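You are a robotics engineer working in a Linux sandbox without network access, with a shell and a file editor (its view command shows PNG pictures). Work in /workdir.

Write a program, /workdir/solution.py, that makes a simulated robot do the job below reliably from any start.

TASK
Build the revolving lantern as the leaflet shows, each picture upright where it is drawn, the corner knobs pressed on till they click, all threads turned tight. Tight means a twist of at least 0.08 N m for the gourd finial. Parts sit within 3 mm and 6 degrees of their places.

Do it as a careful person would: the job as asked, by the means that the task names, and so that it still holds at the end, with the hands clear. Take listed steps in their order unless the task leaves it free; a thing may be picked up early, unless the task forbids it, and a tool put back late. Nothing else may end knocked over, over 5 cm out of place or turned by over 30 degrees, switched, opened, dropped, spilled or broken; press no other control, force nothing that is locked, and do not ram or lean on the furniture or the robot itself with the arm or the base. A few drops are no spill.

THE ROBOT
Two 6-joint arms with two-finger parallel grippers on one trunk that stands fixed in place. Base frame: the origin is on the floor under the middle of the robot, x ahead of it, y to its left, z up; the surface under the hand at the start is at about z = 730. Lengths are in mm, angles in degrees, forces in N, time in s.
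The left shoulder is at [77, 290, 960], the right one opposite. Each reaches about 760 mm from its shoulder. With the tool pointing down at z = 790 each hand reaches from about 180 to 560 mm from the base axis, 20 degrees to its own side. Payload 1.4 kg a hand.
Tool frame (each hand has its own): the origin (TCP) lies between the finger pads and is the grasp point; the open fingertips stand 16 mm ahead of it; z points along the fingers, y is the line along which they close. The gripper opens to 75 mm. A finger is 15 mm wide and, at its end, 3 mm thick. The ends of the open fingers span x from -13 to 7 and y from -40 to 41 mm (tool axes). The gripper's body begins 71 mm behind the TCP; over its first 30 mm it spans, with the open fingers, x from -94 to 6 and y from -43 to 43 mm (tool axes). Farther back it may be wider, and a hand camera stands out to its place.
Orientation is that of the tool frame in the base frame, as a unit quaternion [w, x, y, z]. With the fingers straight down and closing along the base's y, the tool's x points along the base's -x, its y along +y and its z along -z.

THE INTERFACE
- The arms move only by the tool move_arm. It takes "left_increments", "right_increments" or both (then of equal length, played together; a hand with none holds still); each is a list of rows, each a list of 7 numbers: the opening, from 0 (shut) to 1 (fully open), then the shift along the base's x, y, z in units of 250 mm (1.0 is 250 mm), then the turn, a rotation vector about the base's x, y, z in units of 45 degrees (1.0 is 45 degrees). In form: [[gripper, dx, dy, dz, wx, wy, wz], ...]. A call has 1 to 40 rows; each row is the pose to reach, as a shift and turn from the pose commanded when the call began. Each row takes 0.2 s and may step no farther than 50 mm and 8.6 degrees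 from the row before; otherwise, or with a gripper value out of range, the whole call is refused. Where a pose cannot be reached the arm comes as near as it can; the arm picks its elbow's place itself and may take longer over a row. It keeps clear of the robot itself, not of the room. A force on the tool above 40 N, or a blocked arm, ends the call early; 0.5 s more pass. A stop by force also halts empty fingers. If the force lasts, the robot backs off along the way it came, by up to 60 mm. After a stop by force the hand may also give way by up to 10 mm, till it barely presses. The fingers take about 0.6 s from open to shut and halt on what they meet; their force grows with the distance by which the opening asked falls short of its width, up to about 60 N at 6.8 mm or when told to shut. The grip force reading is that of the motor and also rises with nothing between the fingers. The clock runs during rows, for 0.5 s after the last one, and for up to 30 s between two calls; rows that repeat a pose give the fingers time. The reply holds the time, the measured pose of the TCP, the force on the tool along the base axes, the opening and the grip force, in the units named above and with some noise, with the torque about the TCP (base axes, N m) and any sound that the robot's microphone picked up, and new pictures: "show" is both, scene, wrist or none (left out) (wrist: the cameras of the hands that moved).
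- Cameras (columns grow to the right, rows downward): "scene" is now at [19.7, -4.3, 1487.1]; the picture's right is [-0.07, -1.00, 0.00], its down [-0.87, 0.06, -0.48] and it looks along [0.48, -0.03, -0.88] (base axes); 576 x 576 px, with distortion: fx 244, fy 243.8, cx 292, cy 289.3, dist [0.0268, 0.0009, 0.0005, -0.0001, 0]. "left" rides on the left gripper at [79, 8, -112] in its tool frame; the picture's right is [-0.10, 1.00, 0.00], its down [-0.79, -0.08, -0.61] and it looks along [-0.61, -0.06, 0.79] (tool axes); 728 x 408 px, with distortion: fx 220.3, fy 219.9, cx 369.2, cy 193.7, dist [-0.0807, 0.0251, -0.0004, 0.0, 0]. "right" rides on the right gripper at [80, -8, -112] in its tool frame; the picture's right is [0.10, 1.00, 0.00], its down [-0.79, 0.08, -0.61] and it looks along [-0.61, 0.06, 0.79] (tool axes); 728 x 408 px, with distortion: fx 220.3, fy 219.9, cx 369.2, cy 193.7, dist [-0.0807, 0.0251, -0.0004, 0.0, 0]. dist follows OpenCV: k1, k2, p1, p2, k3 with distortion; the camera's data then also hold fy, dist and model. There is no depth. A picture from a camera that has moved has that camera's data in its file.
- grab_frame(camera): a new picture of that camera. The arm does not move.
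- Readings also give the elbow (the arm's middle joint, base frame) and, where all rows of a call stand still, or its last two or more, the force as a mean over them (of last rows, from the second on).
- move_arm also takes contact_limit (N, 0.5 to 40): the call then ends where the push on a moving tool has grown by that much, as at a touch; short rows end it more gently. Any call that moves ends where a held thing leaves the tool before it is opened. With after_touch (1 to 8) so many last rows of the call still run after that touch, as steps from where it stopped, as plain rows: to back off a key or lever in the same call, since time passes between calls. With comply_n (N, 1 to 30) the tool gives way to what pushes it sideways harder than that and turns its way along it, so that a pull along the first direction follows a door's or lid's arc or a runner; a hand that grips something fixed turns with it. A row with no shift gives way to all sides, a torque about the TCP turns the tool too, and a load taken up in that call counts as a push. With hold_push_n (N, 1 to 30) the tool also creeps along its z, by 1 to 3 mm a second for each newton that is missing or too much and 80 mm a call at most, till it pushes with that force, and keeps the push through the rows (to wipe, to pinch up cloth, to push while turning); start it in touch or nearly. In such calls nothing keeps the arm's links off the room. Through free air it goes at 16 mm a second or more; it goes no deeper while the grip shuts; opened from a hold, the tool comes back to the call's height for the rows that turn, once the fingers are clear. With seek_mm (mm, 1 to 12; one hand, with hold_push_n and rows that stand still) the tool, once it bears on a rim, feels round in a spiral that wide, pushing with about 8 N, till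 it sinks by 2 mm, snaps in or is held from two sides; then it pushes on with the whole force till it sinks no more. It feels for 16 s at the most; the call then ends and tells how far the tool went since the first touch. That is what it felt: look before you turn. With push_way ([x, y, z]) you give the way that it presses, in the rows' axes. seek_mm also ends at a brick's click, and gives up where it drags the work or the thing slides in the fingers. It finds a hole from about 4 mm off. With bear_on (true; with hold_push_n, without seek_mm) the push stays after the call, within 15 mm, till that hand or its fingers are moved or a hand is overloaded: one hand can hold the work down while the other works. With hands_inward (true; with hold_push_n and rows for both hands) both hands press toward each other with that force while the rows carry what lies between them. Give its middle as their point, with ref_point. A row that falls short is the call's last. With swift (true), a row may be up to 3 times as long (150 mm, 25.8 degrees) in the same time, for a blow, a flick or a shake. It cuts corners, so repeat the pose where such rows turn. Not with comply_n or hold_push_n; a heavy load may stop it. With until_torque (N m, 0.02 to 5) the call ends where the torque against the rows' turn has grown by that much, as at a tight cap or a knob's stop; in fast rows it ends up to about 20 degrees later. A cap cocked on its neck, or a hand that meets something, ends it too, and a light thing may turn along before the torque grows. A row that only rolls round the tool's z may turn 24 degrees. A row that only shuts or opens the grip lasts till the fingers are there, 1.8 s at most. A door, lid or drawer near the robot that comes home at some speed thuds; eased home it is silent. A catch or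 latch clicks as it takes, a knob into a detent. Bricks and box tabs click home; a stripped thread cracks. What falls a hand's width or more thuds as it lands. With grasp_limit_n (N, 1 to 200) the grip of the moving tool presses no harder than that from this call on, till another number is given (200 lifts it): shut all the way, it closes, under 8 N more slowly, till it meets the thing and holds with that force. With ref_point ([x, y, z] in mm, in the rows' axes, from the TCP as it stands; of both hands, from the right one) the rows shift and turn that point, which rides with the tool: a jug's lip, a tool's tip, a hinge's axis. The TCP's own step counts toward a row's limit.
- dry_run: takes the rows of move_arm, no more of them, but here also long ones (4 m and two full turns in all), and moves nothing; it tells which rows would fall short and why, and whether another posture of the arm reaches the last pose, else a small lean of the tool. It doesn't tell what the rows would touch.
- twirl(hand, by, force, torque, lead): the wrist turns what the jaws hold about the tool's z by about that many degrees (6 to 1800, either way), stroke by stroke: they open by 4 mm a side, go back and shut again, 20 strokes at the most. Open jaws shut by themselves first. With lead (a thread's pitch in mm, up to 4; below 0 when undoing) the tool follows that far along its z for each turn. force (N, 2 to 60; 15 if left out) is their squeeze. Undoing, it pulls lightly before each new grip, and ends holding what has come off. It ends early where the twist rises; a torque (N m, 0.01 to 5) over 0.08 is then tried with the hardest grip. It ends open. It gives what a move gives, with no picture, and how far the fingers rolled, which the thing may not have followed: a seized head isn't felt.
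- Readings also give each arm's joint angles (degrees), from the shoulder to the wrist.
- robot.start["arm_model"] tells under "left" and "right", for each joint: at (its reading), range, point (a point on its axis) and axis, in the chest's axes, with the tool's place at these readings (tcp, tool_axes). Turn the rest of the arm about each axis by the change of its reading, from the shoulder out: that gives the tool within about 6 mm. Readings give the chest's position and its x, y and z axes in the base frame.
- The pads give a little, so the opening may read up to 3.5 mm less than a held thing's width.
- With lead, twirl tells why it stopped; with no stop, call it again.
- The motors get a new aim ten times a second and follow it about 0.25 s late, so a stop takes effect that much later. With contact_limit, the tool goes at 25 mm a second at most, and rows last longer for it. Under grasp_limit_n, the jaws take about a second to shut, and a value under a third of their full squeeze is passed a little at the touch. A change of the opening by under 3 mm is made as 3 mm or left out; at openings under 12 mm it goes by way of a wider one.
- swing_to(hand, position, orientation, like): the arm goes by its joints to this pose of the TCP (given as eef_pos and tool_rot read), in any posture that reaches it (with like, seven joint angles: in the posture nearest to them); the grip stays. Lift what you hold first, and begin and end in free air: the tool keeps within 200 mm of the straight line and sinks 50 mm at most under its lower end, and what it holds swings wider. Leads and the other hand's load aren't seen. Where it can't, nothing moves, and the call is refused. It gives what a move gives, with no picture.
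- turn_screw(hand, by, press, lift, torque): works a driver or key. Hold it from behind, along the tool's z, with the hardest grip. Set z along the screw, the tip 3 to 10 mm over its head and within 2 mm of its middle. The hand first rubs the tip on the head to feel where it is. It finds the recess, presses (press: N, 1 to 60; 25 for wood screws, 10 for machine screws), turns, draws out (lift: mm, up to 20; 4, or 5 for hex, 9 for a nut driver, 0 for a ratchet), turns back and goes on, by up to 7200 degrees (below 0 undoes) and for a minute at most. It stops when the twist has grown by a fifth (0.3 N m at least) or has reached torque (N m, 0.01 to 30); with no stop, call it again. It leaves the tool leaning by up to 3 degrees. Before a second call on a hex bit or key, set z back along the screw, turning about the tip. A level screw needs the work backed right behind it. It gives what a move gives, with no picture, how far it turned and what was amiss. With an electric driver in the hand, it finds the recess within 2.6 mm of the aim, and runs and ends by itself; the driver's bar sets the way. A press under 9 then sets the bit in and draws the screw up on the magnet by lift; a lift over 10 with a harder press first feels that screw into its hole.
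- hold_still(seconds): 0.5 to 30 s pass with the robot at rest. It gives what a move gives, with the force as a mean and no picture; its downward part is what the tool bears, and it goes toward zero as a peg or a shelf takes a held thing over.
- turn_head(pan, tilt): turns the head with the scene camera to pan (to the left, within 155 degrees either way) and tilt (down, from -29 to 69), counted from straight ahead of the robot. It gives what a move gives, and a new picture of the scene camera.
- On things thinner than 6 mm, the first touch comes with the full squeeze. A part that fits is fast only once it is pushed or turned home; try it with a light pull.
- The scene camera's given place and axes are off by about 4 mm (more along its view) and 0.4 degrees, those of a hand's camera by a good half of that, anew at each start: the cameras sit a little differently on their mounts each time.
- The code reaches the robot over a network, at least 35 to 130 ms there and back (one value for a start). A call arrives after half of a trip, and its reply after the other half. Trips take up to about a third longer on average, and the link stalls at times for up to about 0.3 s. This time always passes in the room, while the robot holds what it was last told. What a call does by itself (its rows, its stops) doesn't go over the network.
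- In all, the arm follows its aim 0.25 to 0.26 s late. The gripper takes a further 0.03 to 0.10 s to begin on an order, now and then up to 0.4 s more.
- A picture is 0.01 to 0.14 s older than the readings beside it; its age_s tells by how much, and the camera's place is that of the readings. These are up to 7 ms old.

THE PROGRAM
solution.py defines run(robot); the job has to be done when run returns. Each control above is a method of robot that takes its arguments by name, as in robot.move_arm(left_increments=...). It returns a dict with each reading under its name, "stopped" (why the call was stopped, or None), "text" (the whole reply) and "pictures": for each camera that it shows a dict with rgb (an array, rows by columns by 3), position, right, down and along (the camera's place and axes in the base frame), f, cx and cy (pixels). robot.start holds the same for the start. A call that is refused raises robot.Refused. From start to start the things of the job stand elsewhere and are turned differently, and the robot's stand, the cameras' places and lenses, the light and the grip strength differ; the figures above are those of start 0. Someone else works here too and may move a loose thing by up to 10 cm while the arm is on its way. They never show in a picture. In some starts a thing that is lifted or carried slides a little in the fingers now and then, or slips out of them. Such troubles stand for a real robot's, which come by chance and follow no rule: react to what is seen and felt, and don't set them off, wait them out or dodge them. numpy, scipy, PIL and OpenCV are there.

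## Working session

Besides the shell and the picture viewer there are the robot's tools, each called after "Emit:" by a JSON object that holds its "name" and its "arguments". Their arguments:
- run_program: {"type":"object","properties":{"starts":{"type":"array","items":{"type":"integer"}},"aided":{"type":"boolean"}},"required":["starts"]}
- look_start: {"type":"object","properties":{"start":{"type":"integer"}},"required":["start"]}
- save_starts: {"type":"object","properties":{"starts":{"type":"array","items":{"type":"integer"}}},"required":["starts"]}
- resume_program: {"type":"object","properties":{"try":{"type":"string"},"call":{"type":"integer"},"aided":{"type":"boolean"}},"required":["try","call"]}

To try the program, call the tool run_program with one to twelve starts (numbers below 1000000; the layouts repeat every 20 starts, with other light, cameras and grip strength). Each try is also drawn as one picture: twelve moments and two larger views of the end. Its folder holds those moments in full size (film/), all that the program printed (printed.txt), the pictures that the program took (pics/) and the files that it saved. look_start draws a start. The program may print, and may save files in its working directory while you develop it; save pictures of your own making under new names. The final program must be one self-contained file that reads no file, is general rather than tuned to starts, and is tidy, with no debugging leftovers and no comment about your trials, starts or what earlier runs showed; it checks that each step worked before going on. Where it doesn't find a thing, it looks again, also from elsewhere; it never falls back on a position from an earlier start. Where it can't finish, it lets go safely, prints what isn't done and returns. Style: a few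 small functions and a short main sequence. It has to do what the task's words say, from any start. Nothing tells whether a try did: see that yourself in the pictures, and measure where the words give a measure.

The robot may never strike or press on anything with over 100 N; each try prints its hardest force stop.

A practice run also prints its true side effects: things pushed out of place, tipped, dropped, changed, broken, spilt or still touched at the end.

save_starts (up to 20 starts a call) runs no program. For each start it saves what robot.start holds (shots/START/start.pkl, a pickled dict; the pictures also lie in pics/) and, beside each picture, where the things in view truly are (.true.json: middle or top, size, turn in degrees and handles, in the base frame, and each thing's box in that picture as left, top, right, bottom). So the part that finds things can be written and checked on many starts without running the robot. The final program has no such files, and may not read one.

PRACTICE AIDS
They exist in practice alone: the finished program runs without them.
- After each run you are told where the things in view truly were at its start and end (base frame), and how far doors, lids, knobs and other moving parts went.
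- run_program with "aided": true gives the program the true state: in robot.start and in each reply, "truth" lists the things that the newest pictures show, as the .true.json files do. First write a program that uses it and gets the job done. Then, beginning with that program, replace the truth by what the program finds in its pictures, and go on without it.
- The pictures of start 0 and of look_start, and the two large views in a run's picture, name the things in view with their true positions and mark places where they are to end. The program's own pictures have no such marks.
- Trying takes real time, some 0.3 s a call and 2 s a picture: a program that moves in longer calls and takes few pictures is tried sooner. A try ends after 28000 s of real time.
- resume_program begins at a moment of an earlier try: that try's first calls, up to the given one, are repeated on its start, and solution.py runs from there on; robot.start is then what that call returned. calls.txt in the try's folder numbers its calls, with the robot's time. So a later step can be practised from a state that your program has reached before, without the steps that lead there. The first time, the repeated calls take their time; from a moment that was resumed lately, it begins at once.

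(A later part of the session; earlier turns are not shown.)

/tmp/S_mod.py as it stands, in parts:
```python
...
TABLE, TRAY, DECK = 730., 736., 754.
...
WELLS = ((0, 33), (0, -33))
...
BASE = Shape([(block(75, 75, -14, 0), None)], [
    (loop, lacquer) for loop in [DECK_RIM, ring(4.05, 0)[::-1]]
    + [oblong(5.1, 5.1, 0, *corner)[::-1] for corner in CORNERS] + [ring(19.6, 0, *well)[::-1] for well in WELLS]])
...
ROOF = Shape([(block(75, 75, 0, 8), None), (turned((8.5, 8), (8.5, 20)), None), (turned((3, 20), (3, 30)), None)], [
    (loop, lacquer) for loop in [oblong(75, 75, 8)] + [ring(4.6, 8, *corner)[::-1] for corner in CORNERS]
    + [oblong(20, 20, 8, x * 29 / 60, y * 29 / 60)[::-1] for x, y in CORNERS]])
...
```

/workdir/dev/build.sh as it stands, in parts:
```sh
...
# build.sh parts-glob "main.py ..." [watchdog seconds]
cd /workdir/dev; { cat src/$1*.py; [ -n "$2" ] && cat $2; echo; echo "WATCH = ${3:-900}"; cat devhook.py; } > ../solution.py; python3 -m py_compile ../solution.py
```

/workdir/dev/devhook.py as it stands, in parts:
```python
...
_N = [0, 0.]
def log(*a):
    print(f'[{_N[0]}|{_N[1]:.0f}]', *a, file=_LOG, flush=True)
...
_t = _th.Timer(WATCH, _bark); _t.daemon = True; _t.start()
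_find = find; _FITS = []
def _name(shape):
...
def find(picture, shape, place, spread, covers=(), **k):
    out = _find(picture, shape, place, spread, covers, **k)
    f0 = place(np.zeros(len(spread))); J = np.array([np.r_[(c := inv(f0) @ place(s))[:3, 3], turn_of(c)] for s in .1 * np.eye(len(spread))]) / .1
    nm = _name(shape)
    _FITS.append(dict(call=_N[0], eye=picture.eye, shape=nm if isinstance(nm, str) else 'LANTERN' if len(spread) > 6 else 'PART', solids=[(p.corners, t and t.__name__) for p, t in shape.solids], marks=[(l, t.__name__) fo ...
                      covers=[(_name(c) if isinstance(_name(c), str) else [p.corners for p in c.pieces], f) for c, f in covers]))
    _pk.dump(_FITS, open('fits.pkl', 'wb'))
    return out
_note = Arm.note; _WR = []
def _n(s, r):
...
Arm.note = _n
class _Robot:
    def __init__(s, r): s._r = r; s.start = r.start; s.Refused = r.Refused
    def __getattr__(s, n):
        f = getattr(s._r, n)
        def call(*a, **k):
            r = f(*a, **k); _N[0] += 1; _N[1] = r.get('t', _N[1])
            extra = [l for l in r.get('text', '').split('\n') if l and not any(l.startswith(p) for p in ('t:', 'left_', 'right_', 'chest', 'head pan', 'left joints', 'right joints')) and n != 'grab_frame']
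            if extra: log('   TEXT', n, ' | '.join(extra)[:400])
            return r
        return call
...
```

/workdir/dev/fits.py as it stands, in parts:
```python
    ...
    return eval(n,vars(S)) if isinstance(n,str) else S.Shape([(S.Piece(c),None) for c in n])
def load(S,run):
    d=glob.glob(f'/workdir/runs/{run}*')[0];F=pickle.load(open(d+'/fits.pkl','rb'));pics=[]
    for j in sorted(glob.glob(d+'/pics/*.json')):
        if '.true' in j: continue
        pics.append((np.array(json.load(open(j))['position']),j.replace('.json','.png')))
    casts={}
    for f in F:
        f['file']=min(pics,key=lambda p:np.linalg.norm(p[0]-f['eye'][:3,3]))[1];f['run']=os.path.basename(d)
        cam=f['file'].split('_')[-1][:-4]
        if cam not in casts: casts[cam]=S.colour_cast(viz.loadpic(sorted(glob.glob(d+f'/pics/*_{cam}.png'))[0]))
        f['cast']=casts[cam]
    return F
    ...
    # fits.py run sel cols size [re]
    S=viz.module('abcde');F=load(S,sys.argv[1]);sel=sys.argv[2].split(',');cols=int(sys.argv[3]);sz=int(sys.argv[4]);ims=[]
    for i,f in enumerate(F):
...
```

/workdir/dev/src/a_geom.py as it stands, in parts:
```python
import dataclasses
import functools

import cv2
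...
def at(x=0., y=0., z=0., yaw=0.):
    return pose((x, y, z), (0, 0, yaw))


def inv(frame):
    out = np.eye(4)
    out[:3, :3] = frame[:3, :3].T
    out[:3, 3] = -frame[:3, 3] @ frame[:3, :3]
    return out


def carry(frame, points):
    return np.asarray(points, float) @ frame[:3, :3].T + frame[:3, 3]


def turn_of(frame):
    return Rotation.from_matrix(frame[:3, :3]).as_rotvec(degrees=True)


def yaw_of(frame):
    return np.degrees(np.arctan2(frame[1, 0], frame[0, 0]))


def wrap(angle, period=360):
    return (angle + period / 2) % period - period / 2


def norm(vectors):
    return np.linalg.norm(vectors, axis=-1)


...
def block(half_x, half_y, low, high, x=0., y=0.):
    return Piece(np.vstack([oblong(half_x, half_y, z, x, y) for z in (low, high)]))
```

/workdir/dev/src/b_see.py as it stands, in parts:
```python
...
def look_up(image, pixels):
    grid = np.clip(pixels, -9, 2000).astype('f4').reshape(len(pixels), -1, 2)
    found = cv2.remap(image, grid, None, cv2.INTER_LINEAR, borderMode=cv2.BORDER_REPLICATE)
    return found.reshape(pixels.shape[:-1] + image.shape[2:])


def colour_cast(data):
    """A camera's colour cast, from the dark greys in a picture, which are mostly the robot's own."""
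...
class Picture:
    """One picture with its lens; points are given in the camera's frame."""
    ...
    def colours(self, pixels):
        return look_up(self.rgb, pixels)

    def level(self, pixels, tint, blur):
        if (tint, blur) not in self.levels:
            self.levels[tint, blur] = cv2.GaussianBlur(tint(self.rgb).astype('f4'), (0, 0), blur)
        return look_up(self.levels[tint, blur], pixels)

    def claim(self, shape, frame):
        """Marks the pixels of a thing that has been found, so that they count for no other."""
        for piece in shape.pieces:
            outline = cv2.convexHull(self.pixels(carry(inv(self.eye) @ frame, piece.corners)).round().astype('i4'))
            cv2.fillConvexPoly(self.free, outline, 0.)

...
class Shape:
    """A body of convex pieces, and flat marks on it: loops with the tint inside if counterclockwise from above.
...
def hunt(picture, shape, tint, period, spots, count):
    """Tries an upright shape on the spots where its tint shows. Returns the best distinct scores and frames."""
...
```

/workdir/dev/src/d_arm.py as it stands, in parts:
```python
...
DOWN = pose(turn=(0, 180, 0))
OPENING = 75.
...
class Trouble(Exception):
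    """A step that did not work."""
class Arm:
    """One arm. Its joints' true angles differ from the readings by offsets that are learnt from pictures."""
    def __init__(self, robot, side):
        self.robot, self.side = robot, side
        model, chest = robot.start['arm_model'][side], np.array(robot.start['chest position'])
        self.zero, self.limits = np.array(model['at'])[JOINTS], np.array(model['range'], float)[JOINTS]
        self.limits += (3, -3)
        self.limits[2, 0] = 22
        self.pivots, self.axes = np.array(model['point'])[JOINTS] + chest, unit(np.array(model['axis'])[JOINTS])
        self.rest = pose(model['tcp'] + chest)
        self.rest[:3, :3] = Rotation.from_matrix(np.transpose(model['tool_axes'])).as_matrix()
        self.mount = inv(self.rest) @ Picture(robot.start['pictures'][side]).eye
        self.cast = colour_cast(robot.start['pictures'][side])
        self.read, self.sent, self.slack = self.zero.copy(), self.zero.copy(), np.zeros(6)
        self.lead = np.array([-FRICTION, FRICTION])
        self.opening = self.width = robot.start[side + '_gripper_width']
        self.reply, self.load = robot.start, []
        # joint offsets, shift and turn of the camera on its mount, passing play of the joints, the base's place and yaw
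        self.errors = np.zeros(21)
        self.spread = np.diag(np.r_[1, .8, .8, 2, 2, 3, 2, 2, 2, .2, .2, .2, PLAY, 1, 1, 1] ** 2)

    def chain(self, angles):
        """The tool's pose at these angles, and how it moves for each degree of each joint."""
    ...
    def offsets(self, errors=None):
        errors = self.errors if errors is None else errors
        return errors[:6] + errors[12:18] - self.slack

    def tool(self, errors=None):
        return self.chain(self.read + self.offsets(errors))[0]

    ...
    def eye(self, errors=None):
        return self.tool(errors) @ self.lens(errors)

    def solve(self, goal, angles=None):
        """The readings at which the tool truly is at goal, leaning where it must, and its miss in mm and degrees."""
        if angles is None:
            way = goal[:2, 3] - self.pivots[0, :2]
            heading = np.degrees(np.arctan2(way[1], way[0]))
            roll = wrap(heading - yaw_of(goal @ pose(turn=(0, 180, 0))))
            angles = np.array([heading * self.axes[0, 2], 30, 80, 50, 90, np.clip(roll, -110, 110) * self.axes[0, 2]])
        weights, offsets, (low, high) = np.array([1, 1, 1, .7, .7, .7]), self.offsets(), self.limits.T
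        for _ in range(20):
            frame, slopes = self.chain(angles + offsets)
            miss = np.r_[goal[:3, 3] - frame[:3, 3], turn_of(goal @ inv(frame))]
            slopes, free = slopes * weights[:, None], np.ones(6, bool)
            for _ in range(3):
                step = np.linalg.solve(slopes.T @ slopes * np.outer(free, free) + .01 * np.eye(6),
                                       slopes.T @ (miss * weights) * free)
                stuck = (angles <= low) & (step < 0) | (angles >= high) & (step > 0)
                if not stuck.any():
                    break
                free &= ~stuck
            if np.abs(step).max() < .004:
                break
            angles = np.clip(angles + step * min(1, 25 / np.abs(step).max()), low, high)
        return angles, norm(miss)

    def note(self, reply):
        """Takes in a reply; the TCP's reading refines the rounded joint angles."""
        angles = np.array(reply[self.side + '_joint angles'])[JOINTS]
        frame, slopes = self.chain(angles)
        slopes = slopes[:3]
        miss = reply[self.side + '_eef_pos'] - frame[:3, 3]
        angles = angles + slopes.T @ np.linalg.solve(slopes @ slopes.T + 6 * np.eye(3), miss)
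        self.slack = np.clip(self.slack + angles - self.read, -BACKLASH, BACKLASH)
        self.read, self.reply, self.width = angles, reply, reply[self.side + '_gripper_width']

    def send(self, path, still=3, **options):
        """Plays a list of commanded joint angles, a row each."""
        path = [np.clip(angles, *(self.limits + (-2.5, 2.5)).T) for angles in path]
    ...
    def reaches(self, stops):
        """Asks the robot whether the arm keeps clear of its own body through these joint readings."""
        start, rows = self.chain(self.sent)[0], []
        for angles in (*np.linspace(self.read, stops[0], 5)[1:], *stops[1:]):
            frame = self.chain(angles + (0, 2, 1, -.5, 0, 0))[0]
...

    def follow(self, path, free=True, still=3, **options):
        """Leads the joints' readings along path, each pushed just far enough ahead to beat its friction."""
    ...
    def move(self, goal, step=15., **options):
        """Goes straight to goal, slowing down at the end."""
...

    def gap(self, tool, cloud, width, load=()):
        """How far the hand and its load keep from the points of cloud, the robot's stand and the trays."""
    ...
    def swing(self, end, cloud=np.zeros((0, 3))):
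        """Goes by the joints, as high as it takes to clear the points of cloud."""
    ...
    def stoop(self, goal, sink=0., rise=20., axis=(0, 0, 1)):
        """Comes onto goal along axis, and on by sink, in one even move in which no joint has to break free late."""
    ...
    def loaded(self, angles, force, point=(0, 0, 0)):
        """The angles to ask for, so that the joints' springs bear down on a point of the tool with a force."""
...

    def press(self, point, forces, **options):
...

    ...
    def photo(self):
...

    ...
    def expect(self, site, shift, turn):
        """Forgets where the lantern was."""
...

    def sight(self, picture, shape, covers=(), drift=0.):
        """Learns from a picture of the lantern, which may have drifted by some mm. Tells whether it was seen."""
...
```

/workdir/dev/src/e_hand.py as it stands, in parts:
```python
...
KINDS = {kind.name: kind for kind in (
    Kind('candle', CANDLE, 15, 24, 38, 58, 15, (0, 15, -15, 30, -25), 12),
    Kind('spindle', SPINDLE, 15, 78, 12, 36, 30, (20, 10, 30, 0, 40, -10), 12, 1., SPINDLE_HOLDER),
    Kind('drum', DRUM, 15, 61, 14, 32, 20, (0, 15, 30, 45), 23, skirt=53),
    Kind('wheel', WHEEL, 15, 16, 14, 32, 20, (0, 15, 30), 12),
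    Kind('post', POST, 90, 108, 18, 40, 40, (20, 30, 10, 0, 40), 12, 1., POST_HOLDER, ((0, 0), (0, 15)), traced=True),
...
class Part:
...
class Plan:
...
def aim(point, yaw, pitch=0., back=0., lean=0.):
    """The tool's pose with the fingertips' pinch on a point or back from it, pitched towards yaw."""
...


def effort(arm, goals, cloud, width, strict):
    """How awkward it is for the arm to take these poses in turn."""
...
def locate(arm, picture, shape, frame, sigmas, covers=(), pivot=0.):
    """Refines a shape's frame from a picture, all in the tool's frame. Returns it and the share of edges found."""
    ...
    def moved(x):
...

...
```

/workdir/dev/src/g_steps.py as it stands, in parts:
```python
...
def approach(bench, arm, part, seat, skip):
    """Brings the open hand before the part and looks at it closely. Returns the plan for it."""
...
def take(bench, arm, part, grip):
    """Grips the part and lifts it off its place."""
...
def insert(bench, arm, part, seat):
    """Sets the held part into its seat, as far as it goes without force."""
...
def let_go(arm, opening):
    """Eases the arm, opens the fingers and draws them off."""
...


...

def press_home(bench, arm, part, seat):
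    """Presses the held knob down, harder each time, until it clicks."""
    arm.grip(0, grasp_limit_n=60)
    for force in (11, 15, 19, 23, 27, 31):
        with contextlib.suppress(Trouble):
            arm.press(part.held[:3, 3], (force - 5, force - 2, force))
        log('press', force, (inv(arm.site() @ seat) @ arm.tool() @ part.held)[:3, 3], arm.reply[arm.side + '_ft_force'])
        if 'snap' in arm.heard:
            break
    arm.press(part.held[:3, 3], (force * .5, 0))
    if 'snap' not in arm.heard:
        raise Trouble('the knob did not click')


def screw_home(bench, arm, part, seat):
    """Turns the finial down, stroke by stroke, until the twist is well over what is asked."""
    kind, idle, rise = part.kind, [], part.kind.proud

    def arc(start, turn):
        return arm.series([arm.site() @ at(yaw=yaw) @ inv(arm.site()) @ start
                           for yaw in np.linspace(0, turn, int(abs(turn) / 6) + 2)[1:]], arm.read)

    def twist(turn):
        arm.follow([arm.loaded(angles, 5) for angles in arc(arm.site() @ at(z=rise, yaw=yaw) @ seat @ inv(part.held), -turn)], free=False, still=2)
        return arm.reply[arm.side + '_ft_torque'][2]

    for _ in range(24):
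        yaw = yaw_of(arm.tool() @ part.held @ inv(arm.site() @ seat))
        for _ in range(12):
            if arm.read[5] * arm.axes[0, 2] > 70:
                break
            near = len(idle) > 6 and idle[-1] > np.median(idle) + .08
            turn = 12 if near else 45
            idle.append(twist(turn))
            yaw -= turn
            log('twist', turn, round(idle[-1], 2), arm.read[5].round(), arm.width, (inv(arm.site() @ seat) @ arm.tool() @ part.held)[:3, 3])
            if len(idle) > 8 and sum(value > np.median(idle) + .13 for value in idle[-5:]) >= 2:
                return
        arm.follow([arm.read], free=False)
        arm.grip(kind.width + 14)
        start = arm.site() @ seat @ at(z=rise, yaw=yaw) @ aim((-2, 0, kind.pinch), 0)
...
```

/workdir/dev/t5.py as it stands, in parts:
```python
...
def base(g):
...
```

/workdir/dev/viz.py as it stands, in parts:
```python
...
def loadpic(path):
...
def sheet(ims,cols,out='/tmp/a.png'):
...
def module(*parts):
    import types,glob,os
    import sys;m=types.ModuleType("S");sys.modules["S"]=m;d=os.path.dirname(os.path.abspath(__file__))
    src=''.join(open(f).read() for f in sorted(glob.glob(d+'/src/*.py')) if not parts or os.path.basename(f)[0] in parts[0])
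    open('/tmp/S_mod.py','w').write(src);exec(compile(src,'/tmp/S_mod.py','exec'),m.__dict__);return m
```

```bash
cd /workdir/dev/src; python - <<'EOF'
import re
def sub(f,a,b,n=1):
    s=open(f).read(); assert a in s,(f,a); open(f,'w').write(s.replace(a,b,n))
sub('a_geom.py','import dataclasses\nimport functools\n','import contextlib\nimport dataclasses\nimport functools\nimport itertools\n')
sub('d_arm.py','self.reply, self.load = robot.start, []','self.reply, self.load, self.clicked = robot.start, [], False')
sub('d_arm.py','''            way = goal[:2, 3] - self.pivots[0, :2]
            heading = np.degrees(np.arctan2(way[1], way[0]))
''','''            heading = self.heading(goal[:3, 3])
''')
sub('d_arm.py','''    def solve(self, goal''','''    def heading(self, point):
        """The direction from the shoulder to a point."""
        return np.degrees(np.arctan2(*(point[:2] - self.pivots[0, :2])[::-1]))

    def solve(self, goal''')
sub('d_arm.py','''    def note(self, reply):''','''    def series(self, goals, angles=None):
        """The readings for poses that are taken in turn."""
        return [angles := self.solve(goal, angles)[0] for goal in goals]

    def note(self, reply):''')
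sub('d_arm.py','''reply[self.side + '_gripper_width']

    def send''','''reply[self.side + '_gripper_width']
        self.clicked |= 'snap' in reply['text']

    def send''')

s=open('g_steps.py').read()
s=s[:s.index('def press_home')]+'''def press_home(bench, arm, part, seat):
    """Presses the held knob down, harder each time, until it clicks."""
    arm.grip(0, grasp_limit_n=60)
    for force in (11, 15, 19, 23, 27, 31):
        with contextlib.suppress(Trouble):
            arm.press(part.held[:3, 3], (force - 5, force - 2, force))
        log('press', force, (inv(arm.site() @ seat) @ arm.tool() @ part.held)[:3, 3], arm.reply[arm.side + '_ft_force'])
        if arm.clicked:
            break
    arm.press(part.held[:3, 3], (force * .5, 0))
    if not arm.clicked:
        raise Trouble('the knob did not click')


def screw_home(bench, arm, part, seat):
    """Turns the finial down, stroke by stroke, until the twist stays well over what is asked."""
    kind, twists, rise = part.kind, [], part.kind.proud

    def roll():
        return wrap(yaw_of(arm.tool() @ DOWN) - arm.heading(arm.site()[:3, 3]))

    def goal(turn=0.):
        return at(*(arm.site() @ seat)[:3, 3], yaw_of(arm.tool() @ part.held) + turn) @ at(z=rise) @ inv(part.held)

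    def swivel(turn, force=0.):
        path = arm.series([goal(share) for share in np.linspace(0, turn, int(abs(turn) / 6) + 2)[1:]], arm.read)
        arm.follow([arm.loaded(angles, force) for angles in path], free=not force, still=2)

    for stroke in range(20):
        for _ in range(12):
            if roll() < -80:
                break
            rising = len(twists) > 6 and max(twists[-2:]) > np.median(twists) + .07
            swivel(max(-15 if rising else -60, -92 - roll()), 3 if stroke else 5)
            twists.append(arm.reply[arm.side + '_ft_torque'][2])
            log('twist', round(roll()), twists[-1], arm.width, (inv(arm.site() @ seat) @ arm.tool() @ part.held)[:3, 3], arm.reply[arm.side + '_ft_force'])
            if len(twists) > 9 and sum(twist > np.median(twists) + .095 for twist in twists[-5:]) >= 3:
                return
        arm.follow([arm.read], free=False)
        arm.grip(kind.width + 14)
        part.held = inv(aim((-2, 0, kind.pinch), 0))
        swivel(90 - roll())
        picture = arm.photo()
        arm.sight(picture, bench.lantern, [(kind.shape, part.held)], drift=2)
        seen, share = locate(arm, picture, kind.shape, inv(arm.tool()) @ goal() @ part.held, (.4, .4, 1.5, .1, .1, .01))
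        rise = np.clip((inv(arm.site() @ seat) @ arm.tool() @ seen)[2, 3], 0, kind.proud)
        log('finial', round(rise, 1), seen[:3, 3] - part.held[:3, 3])
        if norm((seen - part.held)[:2, 3]) > 1.5 or abs((seen - part.held)[2, 3]) > 3:
            arm.stoop(goal(), rise=10)
        if abs(arm.grip(0, grasp_limit_n=22) - kind.width) > 2.5:
            raise Trouble('the finial is off its stud')
    raise Trouble('the finial does not get tight')


def inspect(bench, arm, part, seat):
    """Looks whether the part that was let go stands in its seat."""
    arm.move(arm.tool() @ at(z=-50))
    picture, shape = arm.photo(), part.kind.shape
    arm.sight(picture, bench.lantern, [(shape, inv(arm.tool()) @ arm.site() @ seat)], drift=1)
    site = inv(arm.tool()) @ arm.site()
    seen, share = locate(arm, picture, shape, site @ seat, (1, 1, 3, 1, 1, 1), [(bench.lantern, site)])
    miss = inv(site @ seat) @ seen
    log('inspect', part.kind.name, round(share, 2), miss[:3, 3], turn_of(miss))
'''
open('g_steps.py','w').write(s)
EOF
cat > f_bench.py <<'EOF'


# ---------------------------------------------------------------- the bench: what stands where

PARK = np.array([-40, 5, 85, 80, 90, -20.])
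HANDY = (350, -55)


def grid(z, spacing=5.):
    """Points over the part of the table that the arms reach."""
    x, y = np.meshgrid(np.arange(150, 720, spacing), np.arange(-720, 560, spacing), indexing='ij')
    return np.stack([x, y, np.full(x.shape, z)], -1)


class Bench:
    """The arms, the loose parts, and the lantern as far as it is built."""

    def __init__(self, robot):
        self.robot, self.arms = robot, [Arm(robot, side) for side in ('left', 'right')]
        self.cast = colour_cast(robot.start['pictures']['scene'])
        self.loose, self.lantern, self.busy = None, BASE, None

    def cloud(self, arm, but=None):
        """Points on all that is in the arm's way; before the survey, on all that might be."""
        if self.loose is None:
            points = grid(895., 25.).reshape(-1, 3)
            others = [points[norm(points[:, :2] - arm.site()[:2, 3]) > 190]]
        else:
            others = [carry(part.frame, part.kind.shape.cloud) for part in self.loose if part is not but and part.held is None]
        return np.vstack([carry(arm.site(), self.lantern.cloud), *others])

    def nearest(self, point):
        return min(self.arms, key=lambda arm: norm(arm.pivots[0, :2] - point[:2]))

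    def park(self, but=None):
        for arm in self.arms:
            if arm is not but and np.abs(arm.read - PARK).max() > 10:
                arm.swing(PARK, self.cloud(arm))
        self.busy = but

    def overview(self):
        self.park()
        return Picture(self.robot.grab_frame(camera='scene')['pictures']['scene'], self.cast)

    def peer(self, arm, goal):
        """A picture by the open hand at goal, or None if it cannot get there."""
        (angles, miss), cloud = arm.solve(goal), self.cloud(arm)
        if miss < 25 and arm.gap(arm.chain(angles + arm.offsets())[0], cloud, OPENING) > 20 and arm.reaches([angles]):
            self.park(arm)
            arm.opening = OPENING
            arm.swing(angles, cloud)
            return arm.photo()
        log('no view', goal[:3, 3], round(miss))

    def view(self, arm, turn=0., pitch=25., back=80., lean=0., drift=1.):
        """Looks at the lantern, turned from the arm's own side. Tells whether it was seen."""
        top = arm.site()[:3, 3] + (0, 0, self.lantern.cloud[:, 2].max())
        picture = self.peer(arm, aim(top, arm.heading(top) + turn, pitch, back, lean))
        return picture is not None and arm.sight(picture, self.lantern, drift=drift)

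    def learn(self, arm, views):
        """Learns the arm's errors from views of the base."""
        if sum(self.view(arm, *view, drift=0.) for view in views) < 2:
            raise Trouble(f'the {arm.side} hand does not see the base')

    def watch(self, arm):
        """Makes sure where the lantern is."""
        if not any(self.view(arm, turn, pitch, drift=drift) for turn, pitch, drift in ((0, 25, 1.5), (25, 35, 5), (-25, 15, 8))):
            raise Trouble('the lantern is not where it was')

    def find_lantern(self):
        """Finds the lantern in the head's picture, which it returns."""
        picture = self.overview()
        score, frame = hunt(picture, self.lantern, red, 360, grid(DECK).reshape(-1, 3), 1)[0]
        log('lantern', round(score, 2), frame[:2, 3], yaw_of(frame))
        for arm in self.arms:
            arm.expect(frame, 4, 3)
        return picture

    def survey(self):
        pictures = [self.overview()]
        for arm in self.arms:
            side = np.sign(arm.pivots[0, 1])
            for x, y, yaw in ((300, 230, -10), (300, 420, 10)):
                picture = self.peer(arm, aim((x, side * y, 935), side * yaw))
                if picture:
                    picture.eye = arm.eye()
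                    pictures.append(picture)
        self.loose = identify(pictures, self)
EOF
cat > h_main.py <<'EOF'


# ---------------------------------------------------------------- the base

FAR_VIEWS = ((0, 15, 190, 0), (45, 15, 160, 10), (-50, 15, 160, -10))
NEAR_VIEWS = ((-10, 25, 90, 0), (60, 0, 80, 10), (-75, 0, 100, -10))


def handy_site(picture, base):
    """A free place on the table where both arms reach the lantern well."""
    picture.free[:] = 1
    picture.claim(Shape([(block(90, 90, -24, 0), None)]), base)
    points = grid(TABLE)
    pixels = picture.pixels(carry(inv(picture.eye), points))
    bare = (picture.level(pixels, yellow, .7) > .4) | (look_up(picture.free, pixels) < .5)
    room = 5 * cv2.distanceTransform(cv2.medianBlur(bare.astype('u1'), 3), cv2.DIST_L2, 5)
    cost = norm(points[..., :2] - HANDY) + 10 * np.maximum(100 - room, 0)
    return points.reshape(-1, 3)[cost.argmin(), :2]


def shift_base(bench, arm, place):
    """Lifts the base by the bridge between its wells, takes it to a place, and turns it as far as the arm can."""
    site, options = arm.site(), []
    yaw = yaw_of(site)
    for side, pitch, whole, share in itertools.product((0, 180), (0, 15, -15, 30), (-yaw, np.copysign(360, yaw) - yaw), (1, .7, .4, 0)):
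        grip, turn = aim((0, 0, -9), side, pitch), whole * share
        stops = [at(*site[:2, 3], DECK, yaw), at(*site[:2, 3], DECK + 22, yaw)]
        stops += [at(*place, DECK + 22, yaw + step) for step in np.linspace(0, turn, 6)] + [at(*place, DECK, yaw + turn)]
        if abs(turn) < 230:
            cost = effort(arm, [stop @ grip for stop in stops], np.zeros((0, 3)), 30, 15) + abs(pitch) / 3 + abs(turn) / 20
            options.append((cost + (share < 1) * (60 + abs(wrap(yaw + turn)) / 4), grip, stops))
    for cost, grip, stops in sorted(options, key=lambda option: option[0])[:8]:
        if arm.reaches(arm.series([stop @ grip for stop in stops])):
            break
    log('shift', round(cost), 'pitch', round(np.degrees(np.arccos(-grip[2, 2]))), round(yaw), '->', round(yaw_of(stops[-1])), place)
    arm.opening = 50
    arm.swing(arm.solve(at(z=60) @ site @ grip)[0], bench.cloud(arm))
    if not arm.sight(arm.photo(), BASE, drift=1):
        raise Trouble('the base is not where it was')
    arm.stoop(arm.site() @ grip, rise=50)
    width = arm.grip(0, grasp_limit_n=40)
    log('base width', width)
    if abs(width - 26.5) < 2.5:
        path = []
        for before, after in zip(stops, stops[1:]):
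            count = int(max(norm((after - before)[:3, 3]) / (4 if after[2, 3] != before[2, 3] else 15), abs(yaw_of(inv(before) @ after)) / 6)) + 1
            for share in np.arange(1, count + 1) / count:
                path.append(at(*(before + (after - before) * share)[:3, 3], yaw_of(before) + yaw_of(inv(before) @ after) * share) @ grip)
        arm.follow(arm.series(path, arm.read), free=False)
        log('carried', arm.width, (inv(stops[-1]) @ arm.tool() @ inv(grip))[:3, 3], arm.reply[arm.side + '_ft_force'])
        arm.expect(arm.tool() @ inv(grip), 3, 3)
    let_go(arm, 48)
    arm.move(at(z=50) @ arm.tool())
    if not arm.sight(arm.photo(), BASE):
        raise Trouble('the base is not where it was put')


def set_base(bench):
    """Puts the base where both arms reach it, its plate to the far side, and lets both learn their errors on it."""
    left, right = bench.arms
    place = handy_site(bench.find_lantern(), right.site())
    bench.learn(right, FAR_VIEWS)
    for _ in range(4):
        if norm(right.site()[:2, 3] - place) > 12 or abs(yaw_of(right.site())) > 6:
            shift_base(bench, right, place)
    bench.learn(right, NEAR_VIEWS)
    left.expect(right.site(), 3, 1)
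    bench.learn(left, FAR_VIEWS + NEAR_VIEWS)


# ---------------------------------------------------------------- the job

STEPS = [*(('candle', at(*well, -12)) for well in WELLS), ('spindle', at(z=-12)), ('drum', at(z=34)), ('wheel', at(z=98)),
         *(('post', at(x, y, -12)) for y in (-60, 60) for x in (60, -60)),
         ('star panel', at(60, 0, 0, 90)), ('lotus panel', at(0, -60)), ('moon panel', at(-60, 0, 0, 90)), ('carp panel', at(0, 60)),
         ('roof', at(z=126)), *(('knob', at(x, y, 134)) for y in (60, -60) for x in (-60, 60)), ('finial', at(z=148))]
FASTEN = {'knob': press_home, 'finial': screw_home}


def install(bench, name, seat):
    log('=====', name)
    part = min((part for part in bench.loose if part.kind.name == name), key=lambda part: part.frame[0, 3])
    arm, kind = bench.nearest(part.frame[:3, 3]), part.kind
    if bench.busy is not arm:
        bench.watch(arm)
    plan = approach(bench, arm, part, seat, 0)
    arm.clicked = False
    take(bench, arm, part, plan.grip)
    insert(bench, arm, part, plan.seat)
    if name in FASTEN:
        FASTEN[name](bench, arm, part, plan.seat)
    let_go(arm, kind.width + 12)
    inspect(bench, arm, part, plan.seat)
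    bench.loose.remove(part)
    bench.lantern += kind.shape.moved(plan.seat, kind.traced)


def run(robot):
    bench = Bench(robot)
    set_base(bench)
    bench.survey()
    for name, seat in STEPS:
        install(bench, name, seat)
    bench.park()
EOF
cd ..; cat > xtruth.py <<'EOF'


NAMES = {'tin candle': 'candle', 'lantern spindle': 'spindle', 'paper shadow drum': 'drum', 'foil vane wheel': 'wheel', 'bamboo post': 'post',
         'lantern roof': 'roof', 'corner knob': 'knob', 'gourd finial': 'finial', 'red star panel': 'star panel', 'yellow carp panel': 'carp panel',
         'blue moon panel': 'moon panel', 'green lotus panel': 'lotus panel'}
def identify(pictures, bench):
    _pk.dump([(p.rgb.round().clip(0, 255).astype('u1'), p.focal, p.middle, p.dist, p.eye) for p in pictures], open(f'survey{_N[0]}.pkl', 'wb'))
    seen, rng = [], np.random.default_rng(1)
    for call, t, truth in _TRUTH[::-1]:
        if call < _N[0] - 40: break
        for t in truth:
            if t['name'] in NAMES and not any(n == t['name'] and norm(np.subtract(c, t['centre'])) < 15 for n, c, _ in seen):
                seen.append((t['name'], t['centre'], at(*(t['centre'][:2] + rng.normal(0, 3, 2)), t['foot_top_z'][0], t['yaw'] + rng.normal(0, 3))))
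    parts = [Part(KINDS[NAMES[n]], f) for n, c, f in seen]
    log('identified', sorted(p.kind.name for p in parts))
    if sum(p.kind.name == 'knob' for p in parts) < 4:
        parts = [p for p in parts if p.kind.name != 'knob'] + [Part(KINDS['knob'], at(0, -58) @ p.frame) for p in parts if p.kind.name == 'post']
    if not any(p.kind.name == 'finial' for p in parts):
        parts += [Part(KINDS['finial'], at(0, -63) @ p.frame) for p in parts if p.kind.name == 'spindle']
    return parts
EOF
cat > xsurvey.py <<'EOF'
def run(robot):
    bench = Bench(robot)
    set_base(bench)
    bench.survey()
    for a in bench.arms: log(a.side, a.errors, np.sqrt(np.diag(a.spread)))
    bench.park()
EOF
python - <<'EOF'
s=open('devhook.py').read()
s=s.replace("class _Robot:","_TRUTH = []\nclass _Robot:")
s=s.replace("            extra = [","            if r.get('truth') and r.get('pictures'): _TRUTH.append((_N[0], _N[1], r['truth'])); _pk.dump(_TRUTH, open('truth.pkl', 'wb'))\n            extra = [")
s=s.replace("            if extra: log","            if n == 'dry_run' and 'short' not in r['text'] and _N[0] > 12: extra = []\n            if extra: log")
s=s.replace("    _pk.dump(_FITS, open('fits.pkl', 'wb'))\n","    _pk.dump(_FITS[-1], _FF); _FF.flush()\n").replace("_find = find; _FITS = []","_find = find; _FITS = []; _FF = open('fits.pkl', 'wb')")
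s=s[:s.index("_note = Arm.note")]+s[s.index("_TRUTH = []"):]
open('devhook.py','w').write(s)
s=open('fits.py').read()
s=s.replace("def load(S,run):","def stream(f):\n    f=open(f,'rb');out=[]\n    while True:\n        try: x=pickle.load(f)\n        except EOFError: return out\n        out+=x if isinstance(x,list) else [x]\ndef load(S,run):").replace("F=pickle.load(open(d+'/fits.pkl','rb'))","F=stream(d+'/fits.pkl')").replace("viz.module('abcde')","viz.module('abcdefgh')")
open('fits.py','w').write(s)
s=open('viz.py').read()
s=s.replace("m=types.ModuleType(\"S\");","m=types.ModuleType(\"S\");m.log=lambda *a:None;")
open('viz.py','w').write(s)
EOF
./build.sh '[a-h]' "xtruth.py xsurvey.py" 900; cat devhook.py | tail -25
```

```text
    _FITS.append(dict(call=_N[0], eye=picture.eye, shape=nm if isinstance(nm, str) else 'LANTERN' if len(spread) > 6 else 'PART', solids=[(p.corners, t and t.__name__) for p, t in shape.solids], marks=[(l, t.__name__) for l, t in shape.marks], prior=f0, post=place(out[0]), spread=J.T @ spread @ J, cov=J.T @ out[1] @ J, share=out[2],
                      covers=[(_name(c) if isinstance(_name(c), str) else [p.corners for p in c.pieces], f) for c, f in covers]))
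    _pk.dump(_FITS[-1], _FF); _FF.flush()
    return out
_TRUTH = []
class _Robot:
    def __init__(s, r): s._r = r; s.start = r.start; s.Refused = r.Refused
    def __getattr__(s, n):
        f = getattr(s._r, n)
        def call(*a, **k):
            r = f(*a, **k); _N[0] += 1; _N[1] = r.get('t', _N[1])
            if r.get('truth') and r.get('pictures'): _TRUTH.append((_N[0], _N[1], r['truth'])); _pk.dump(_TRUTH, open('truth.pkl', 'wb'))
            extra = [l for l in r.get('text', '').split('\n') if l and not any(l.startswith(p) for p in ('t:', 'left_', 'right_', 'chest', 'head pan', 'left joints', 'right joints')) and n != 'grab_frame']
            if n == 'dry_run' and 'short' not in r['text'] and _N[0] > 12: extra = []
            if extra: log('   TEXT', n, ' | '.join(extra)[:400])
            return r
        return call
_run = run
def run(robot):
    t0 = _time.time()
    try:
        _run(_Robot(robot))
    except Exception:
        log(_tb.format_exc()); print(_tb.format_exc()[-300:])
    log('real', _time.time() - t0, 'cpu', _time.process_time())
```

```bash
cd /workdir/dev; cat > t19.py <<'EOF'
import viz,numpy as np,cv2,json,glob,sys,time
S=viz.module('abcdefgh');np.set_printoptions(precision=2,suppress=True,linewidth=200)
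for f in sorted(glob.glob('/workdir/shots/*/pics/000_scene.png'),key=lambda f:int(f.split('/')[3]))[:int(sys.argv[1])]:
  d=viz.loadpic(f);P=S.Picture(d,S.colour_cast(d));T=[t for t in json.load(open(f.replace('.png','.true.json')))['things'] if t['name']=='lantern base']
  t0=time.time();out=S.hunt(P,S.BASE,S.red,360,S.grid(S.DECK).reshape(-1,3),3)
  F=out[0][1];e=(F[:2,3]-T[0]['centre'][:2],round(S.wrap(S.yaw_of(F)-T[0]['yaw']+90))) if T else None
  print(f.split('/')[3],f'{time.time()-t0:.1f}s',e,' | '.join(f'{s:.2f} {F[0,3]:.0f},{F[1,3]:.0f},{S.yaw_of(F):.0f}' for s,F in out),S.handy_site(P,F))
EOF
timeout 550 python t19.py 20
```

```text
0 5.4s (array([-5.04, -2.2 ]), 0) 0.28 401,-87,-84 | 0.20 424,-440,-140 | 0.16 426,-414,-88 [350. -55.]
1 5.7s (array([1.4 , 2.62]), 2) 0.25 353,-116,-94 | 0.20 432,-437,137 | 0.15 436,-406,-80 [350. -55.]
2 4.7s (array([3.24, 3.27]), 0) 0.35 380,-131,171 | 0.18 478,-483,-38 | 0.17 504,-483,180 [350. -55.]
3 4.4s (array([-1.43, -1.68]), -1) 0.26 520,-16,7 | 0.18 525,-416,91 | 0.17 525,-444,-46 [350. -55.]
4 6.0s (array([ 103.85, -375.93]), -39) 0.23 474,-525,50 | 0.23 366,-141,89 | 0.18 476,-551,90 [535. -55.]
5 4.3s (array([8.56, 1.84]), 1) 0.28 575,-78,-24 | 0.16 584,-433,-93 | 0.16 583,-463,-47 [365. -55.]
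6 5.6s (array([0.63, 6.62]), 1) 0.30 260,-145,117 | 0.17 382,-477,38 | 0.17 407,-480,-179 [350. -55.]
7 6.3s (array([9.18, 5.08]), 1) 0.43 514,-169,104 | 0.20 533,-525,133 | 0.16 536,-499,-88 [350. -85.]
8 5.1s (array([-4.58, -1.67]), 1) 0.32 335,-150,-71 | 0.17 372,-469,90 | 0.15 370,-495,-142 [350. -60.]
9 5.6s (array([   9.71, -359.  ]), -24) 0.23 518,-468,-129 | 0.17 525,-435,-78 | 0.17 510,-503,104 [340. -60.]
10 5.0s (array([-3.55,  0.12]), -2) 0.23 414,12,132 | 0.20 474,-387,-136 | 0.17 476,-416,91 [350. -55.]
11 5.3s (array([   7.93, -336.08]), -60) 0.18 476,-445,-86 | 0.18 478,-471,-44 | 0.15 440,-476,-11 [305. -70.]
12 6.4s (array([4.79, 0.53]), 0) 0.37 406,-163,-30 | 0.17 428,-505,-43 | 0.16 430,-476,-90 [350. -55.]
13 3.8s (array([ 1.25, -0.12]), 0) 0.29 520,19,-135 | 0.23 577,-341,50 | 0.17 574,-368,90 [355. -45.]
14 5.9s (array([7.76, 6.25]), 0) 0.29 443,-58,-19 | 0.17 402,-433,2 | 0.17 429,-434,-59 [350. -55.]
15 5.2s (array([-6.22,  1.77]), 4) 0.23 453,-116,-70 | 0.22 478,-538,133 | 0.16 481,-509,-88 [350. -95.]
16 5.8s (array([-1.43, -8.19]), -1) 0.20 339,-44,41 | 0.18 424,-424,-90 | 0.17 424,-398,38 [350. -55.]
17 2.0s (array([  17.36, -282.15]), -37) 0.11 479,-289,103 | 0.11 458,-329,-164 | 0.10 416,-278,-122 [290.  95.]
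18 4.9s (array([  38.77, -359.28]), -22) 0.15 523,-438,-39 | 0.15 524,-408,90 | 0.14 534,-374,29 [330. -10.]
19 4.7s (array([-9.53, -4.36]), 0) 0.16 409,-60,-56 | 0.14 465,-414,-87 | 0.13 455,-381,150 [350. -55.]
```

```bash
cd /workdir/dev; cat > t20.py <<'EOF'
import viz,numpy as np,cv2,json,glob,sys,time
S=viz.module('abcdefgh');ims=[]
for s in range(20):
  f=f'/workdir/shots/{s}/pics/000_scene.png';d=viz.loadpic(f);P=S.Picture(d,S.colour_cast(d))
  X,Y=np.meshgrid(np.arange(700,150,-2.6),np.arange(200,-700,-2.6),indexing='ij');G=np.stack([X,Y,np.full(X.shape,750.)],-1)
  im=P.colours(P.pixels(S.carry(S.inv(P.eye),G)))[:,:,::-1].clip(0,255).astype('u1').copy();cv2.putText(im,str(s),(2,14),0,.5,(255,255,255),2);ims.append(im)
viz.sheet(ims,4)
EOF
python t20.py
```

```text
(no output)
```

View /tmp/a.png

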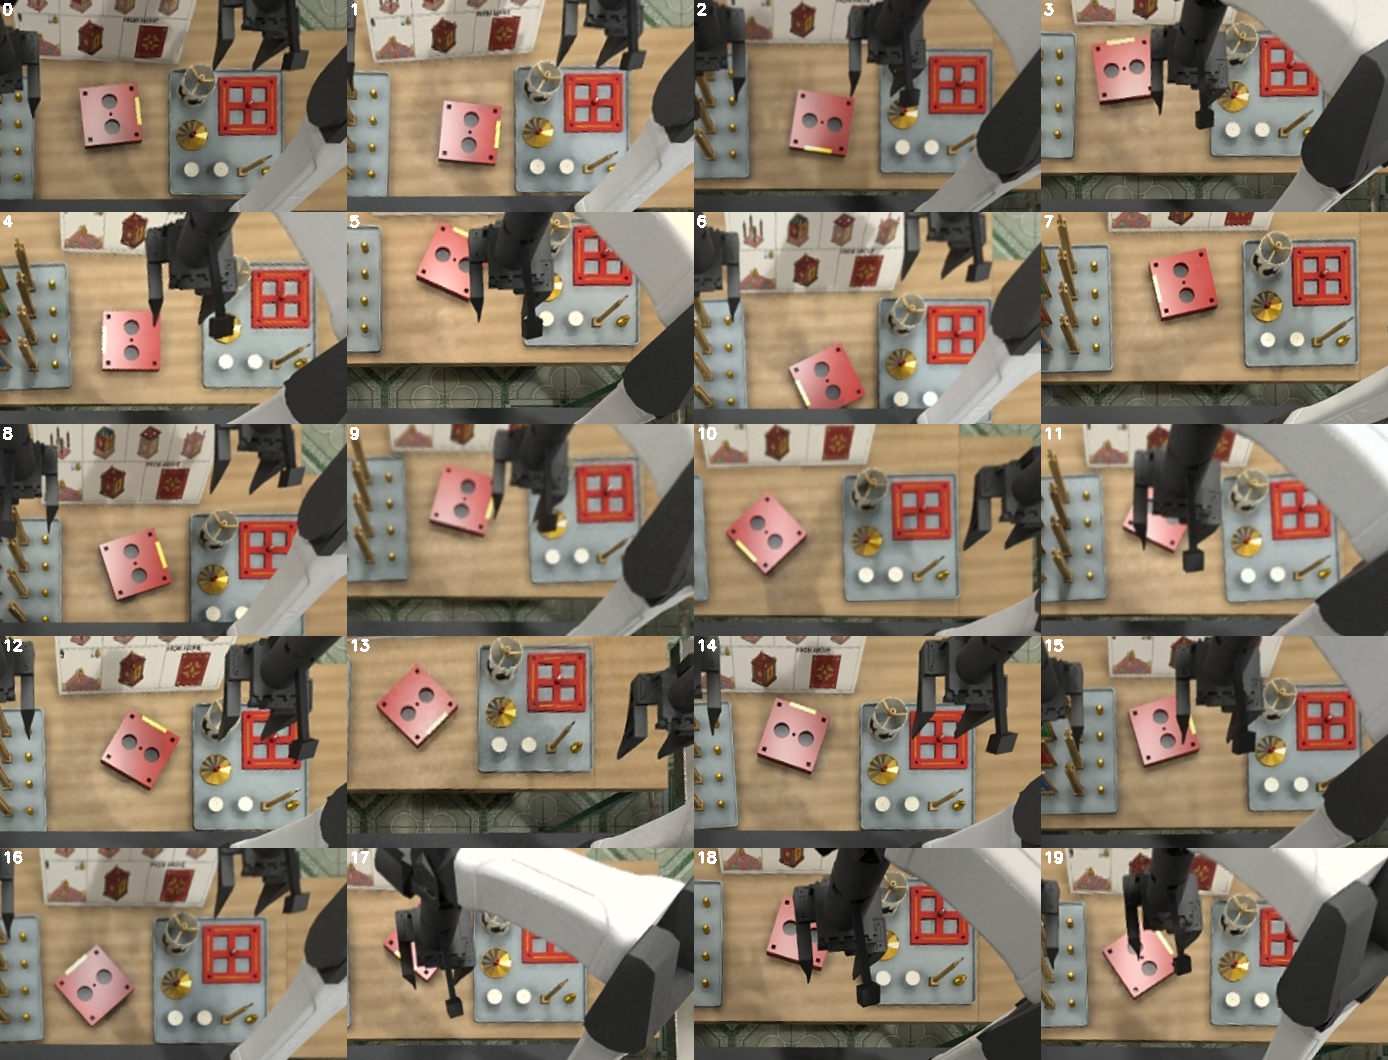

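```bash
cd /workdir/dev; python - <<'EOF'
def sub(f,a,b,n=1):
    s=open(f).read(); assert a in s,(f,a); open(f,'w').write(s.replace(a,b,n))
sub('src/h_main.py','''    picture.free[:] = 1
    picture.claim(Shape([(block(90, 90, -24, 0), None)]), base)
    points = grid(TABLE)
    pixels = picture.pixels(carry(inv(picture.eye), points))
    bare = (picture.level(pixels, yellow, .7) > .4) | (look_up(picture.free, pixels) < .5)
''','''    picture.free[:] = 1
    picture.claim(Shape([(block(90, 90, -24, 0), None)]), base)
    points = grid(TABLE)
    pixels = picture.pixels(carry(inv(picture.eye), points))
    hues = np.diff(np.log(cv2.blur(picture.colours(pixels), (3, 3)) + 10))
    under = look_up(picture.free, pixels) < .5
    around = ~under & (norm(points[..., :2] - base[:2, 3]) < 125)
    bare = under | (norm(hues - np.median(hues[around], 0)) < .15)
''')
sub('src/f_bench.py','''        picture = self.overview()
        score''','''        picture = self.overview()
        if self.loose is None:
            picture.claim(ROOF, hunt(picture, ROOF, red, 90, grid(TRAY).reshape(-1, 3), 1)[0][1])
        score''')
EOF
cat > t19.py <<'EOF'
import viz,numpy as np,cv2,json,glob,sys,time
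S=viz.module('abcdefgh');np.set_printoptions(precision=0,suppress=True,linewidth=200);ims=[]
for f in sorted(glob.glob('/workdir/shots/*/pics/000_scene.png'),key=lambda f:int(f.split('/')[3]))[:int(sys.argv[1])]:
  d=viz.loadpic(f);P=S.Picture(d,S.colour_cast(d));T=[t for t in json.load(open(f.replace('.png','.true.json')))['things'] if t['name']=='lantern base']
  t0=time.time();o=S.hunt(P,S.ROOF,S.red,90,S.grid(S.TRAY).reshape(-1,3),4);P.claim(S.ROOF,o[0][1]);out=S.hunt(P,S.BASE,S.red,360,S.grid(S.DECK).reshape(-1,3),3)
  F=out[0][1];e=(F[:2,3]-T[0]['centre'][:2],round(S.wrap(S.yaw_of(F)-T[0]['yaw']+90))) if T else None
  print(f.split('/')[3],f'{time.time()-t0:.1f}s',*e,' | '.join(f'{s:.2f} {F[0,3]:.0f},{F[1,3]:.0f}' for s,F in out[:2]+o),S.handy_site(P,F))
EOF
timeout 550 python t19.py 20
```

```text
0 6.4s [-5. -2.] 0 0.28 401,-87 | 0.11 453,-55 | 0.41 430,-448 | 0.18 493,-448 | 0.17 432,-386 | 0.16 429,-511 [350. -55.]
1 6.7s [1. 3.] 2 0.25 353,-116 | 0.10 415,-135 | 0.33 437,-444 | 0.16 501,-443 | 0.16 377,-445 | 0.15 436,-506 [350. -55.]
2 5.5s [3. 3.] 0 0.35 380,-131 | 0.13 383,-195 | 0.38 486,-489 | 0.16 425,-487 | 0.16 484,-551 | 0.16 545,-487 [350. -55.]
3 5.2s [-1. -2.] -1 0.26 520,-16 | 0.11 526,50 | 0.29 532,-449 | 0.19 472,-449 | 0.17 531,-388 | 0.14 591,-447 [350. -55.]
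4 7.0s [-4.  8.] 0 0.23 366,-141 | 0.11 361,-162 | 0.31 480,-532 | 0.16 539,-533 | 0.16 480,-596 | 0.16 419,-533 [350. -80.]
5 5.2s [9. 2.] 1 0.28 575,-78 | 0.10 567,-60 | 0.27 593,-468 | 0.16 592,-404 | 0.15 533,-468 | 0.12 650,-466 [365. -70.]
6 6.8s [1. 7.] 1 0.30 260,-145 | 0.12 209,-183 | 0.30 386,-484 | 0.16 387,-421 | 0.16 443,-484 | 0.14 385,-543 [350. -55.]
7 7.3s [9. 5.] 1 0.43 514,-169 | 0.12 578,-167 | 0.40 541,-534 | 0.25 521,-171 | 0.16 604,-532 | 0.16 541,-597 [350. -85.]
8 5.7s [-5. -2.] 1 0.32 335,-150 | 0.12 279,-180 | 0.30 376,-500 | 0.16 437,-499 | 0.15 377,-440 | 0.14 316,-502 [350. -55.]
9 6.5s [-9.  6.] -1 0.18 499,-103 | 0.10 559,-111 | 0.29 524,-474 | 0.16 584,-472 | 0.16 529,-535 | 0.16 466,-476 [350. -55.]
10 5.8s [-4.  0.] -2 0.23 414,12 | 0.12 468,48 | 0.32 480,-393 | 0.17 543,-390 | 0.16 421,-394 | 0.15 479,-455 [350. -55.]
11 6.3s [-46. 434.] -132 0.09 422,325 | 0.08 428,242 | 0.27 482,-477 | 0.15 424,-480 | 0.15 480,-416 | 0.11 487,-539 [425. 330.]
12 7.4s [5. 1.] 0 0.37 406,-163 | 0.14 399,-223 | 0.27 435,-508 | 0.20 412,-165 | 0.16 436,-446 | 0.15 372,-507 [350. -55.]
13 4.6s [ 1. -0.] 0 0.29 520,19 | 0.11 571,-16 | 0.33 586,-347 | 0.17 649,-347 | 0.17 526,-348 | 0.15 586,-411 [375. -45.]
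14 6.9s [8. 6.] 0 0.29 443,-58 | 0.10 402,-106 | 0.35 434,-441 | 0.17 373,-441 | 0.16 434,-501 | 0.13 434,-376 [350. -55.]
15 6.1s [-6.  2.] 4 0.23 453,-116 | 0.10 516,-112 | 0.35 486,-546 | 0.16 486,-484 | 0.16 426,-547 | 0.15 545,-543 [350. -95.]
16 7.1s [-1. -8.] -1 0.20 339,-44 | 0.08 367,387 | 0.36 431,-404 | 0.17 370,-406 | 0.16 488,-404 | 0.16 428,-464 [350. -55.]
17 2.5s [-49. 499.] 59 0.08 413,492 | 0.07 384,501 | 0.11 472,-325 | 0.09 425,-329 | 0.08 399,-296 | 0.07 474,-260 [500. -75.]
18 6.3s [-12.  11.] -168 0.12 472,-68 | 0.08 400,-55 | 0.35 531,-440 | 0.18 471,-442 | 0.17 532,-381 | 0.14 593,-439 [350. -55.]
19 6.1s [-10.  -4.] 0 0.16 409,-60 | 0.07 355,-91 | 0.17 474,-449 | 0.13 470,-390 | 0.11 431,-381 | 0.11 411,-447 [350. -55.]
```

```bash
cd /workdir/dev; cat > t21.py <<'EOF'
import viz,numpy as np,cv2,json,glob,sys,time
S=viz.module('abcdefgh');ims=[]
for s in (5,13,7,4,15,10):
  f=f'/workdir/shots/{s}/pics/000_scene.png';d=viz.loadpic(f);P=S.Picture(d,S.colour_cast(d));T=[t for t in json.load(open(f.replace('.png','.true.json')))['things'] if t['name']=='lantern base'][0]
  base=S.at(*T['centre'][:2],754,T['yaw']);P.claim(S.Shape([(S.block(90,90,-24,0),None)]),base)
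  points=S.grid(730.);pixels=P.pixels(S.carry(S.inv(P.eye),points));rgb=P.colours(pixels)
  hues=np.diff(np.log(cv2.blur(rgb,(3,3))+10));under=S.look_up(P.free,pixels)<.5;around=~under&(S.norm(points[...,:2]-base[:2,3])<125)
  D=S.norm(hues-np.median(hues[around],0));print(s,np.median(hues[around],0))
  im=np.vstack([rgb[::-1,::-1,::-1].clip(0,255),np.repeat((D*600).clip(0,255)[::-1,::-1,None],3,2)]).astype('u1');ims.append(cv2.resize(im,None,fx=1.7,fy=1.7))
viz.sheet(ims,3)
EOF
python t21.py
```

```text
5 [-0.1643207 -0.2446258]
13 [-0.15833282 -0.2525866 ]
7 [-0.15697002 -0.25741625]
4 [-0.15156174 -0.25954342]
15 [-0.14676213 -0.23872209]
10 [-0.15592575 -0.25489092]
```

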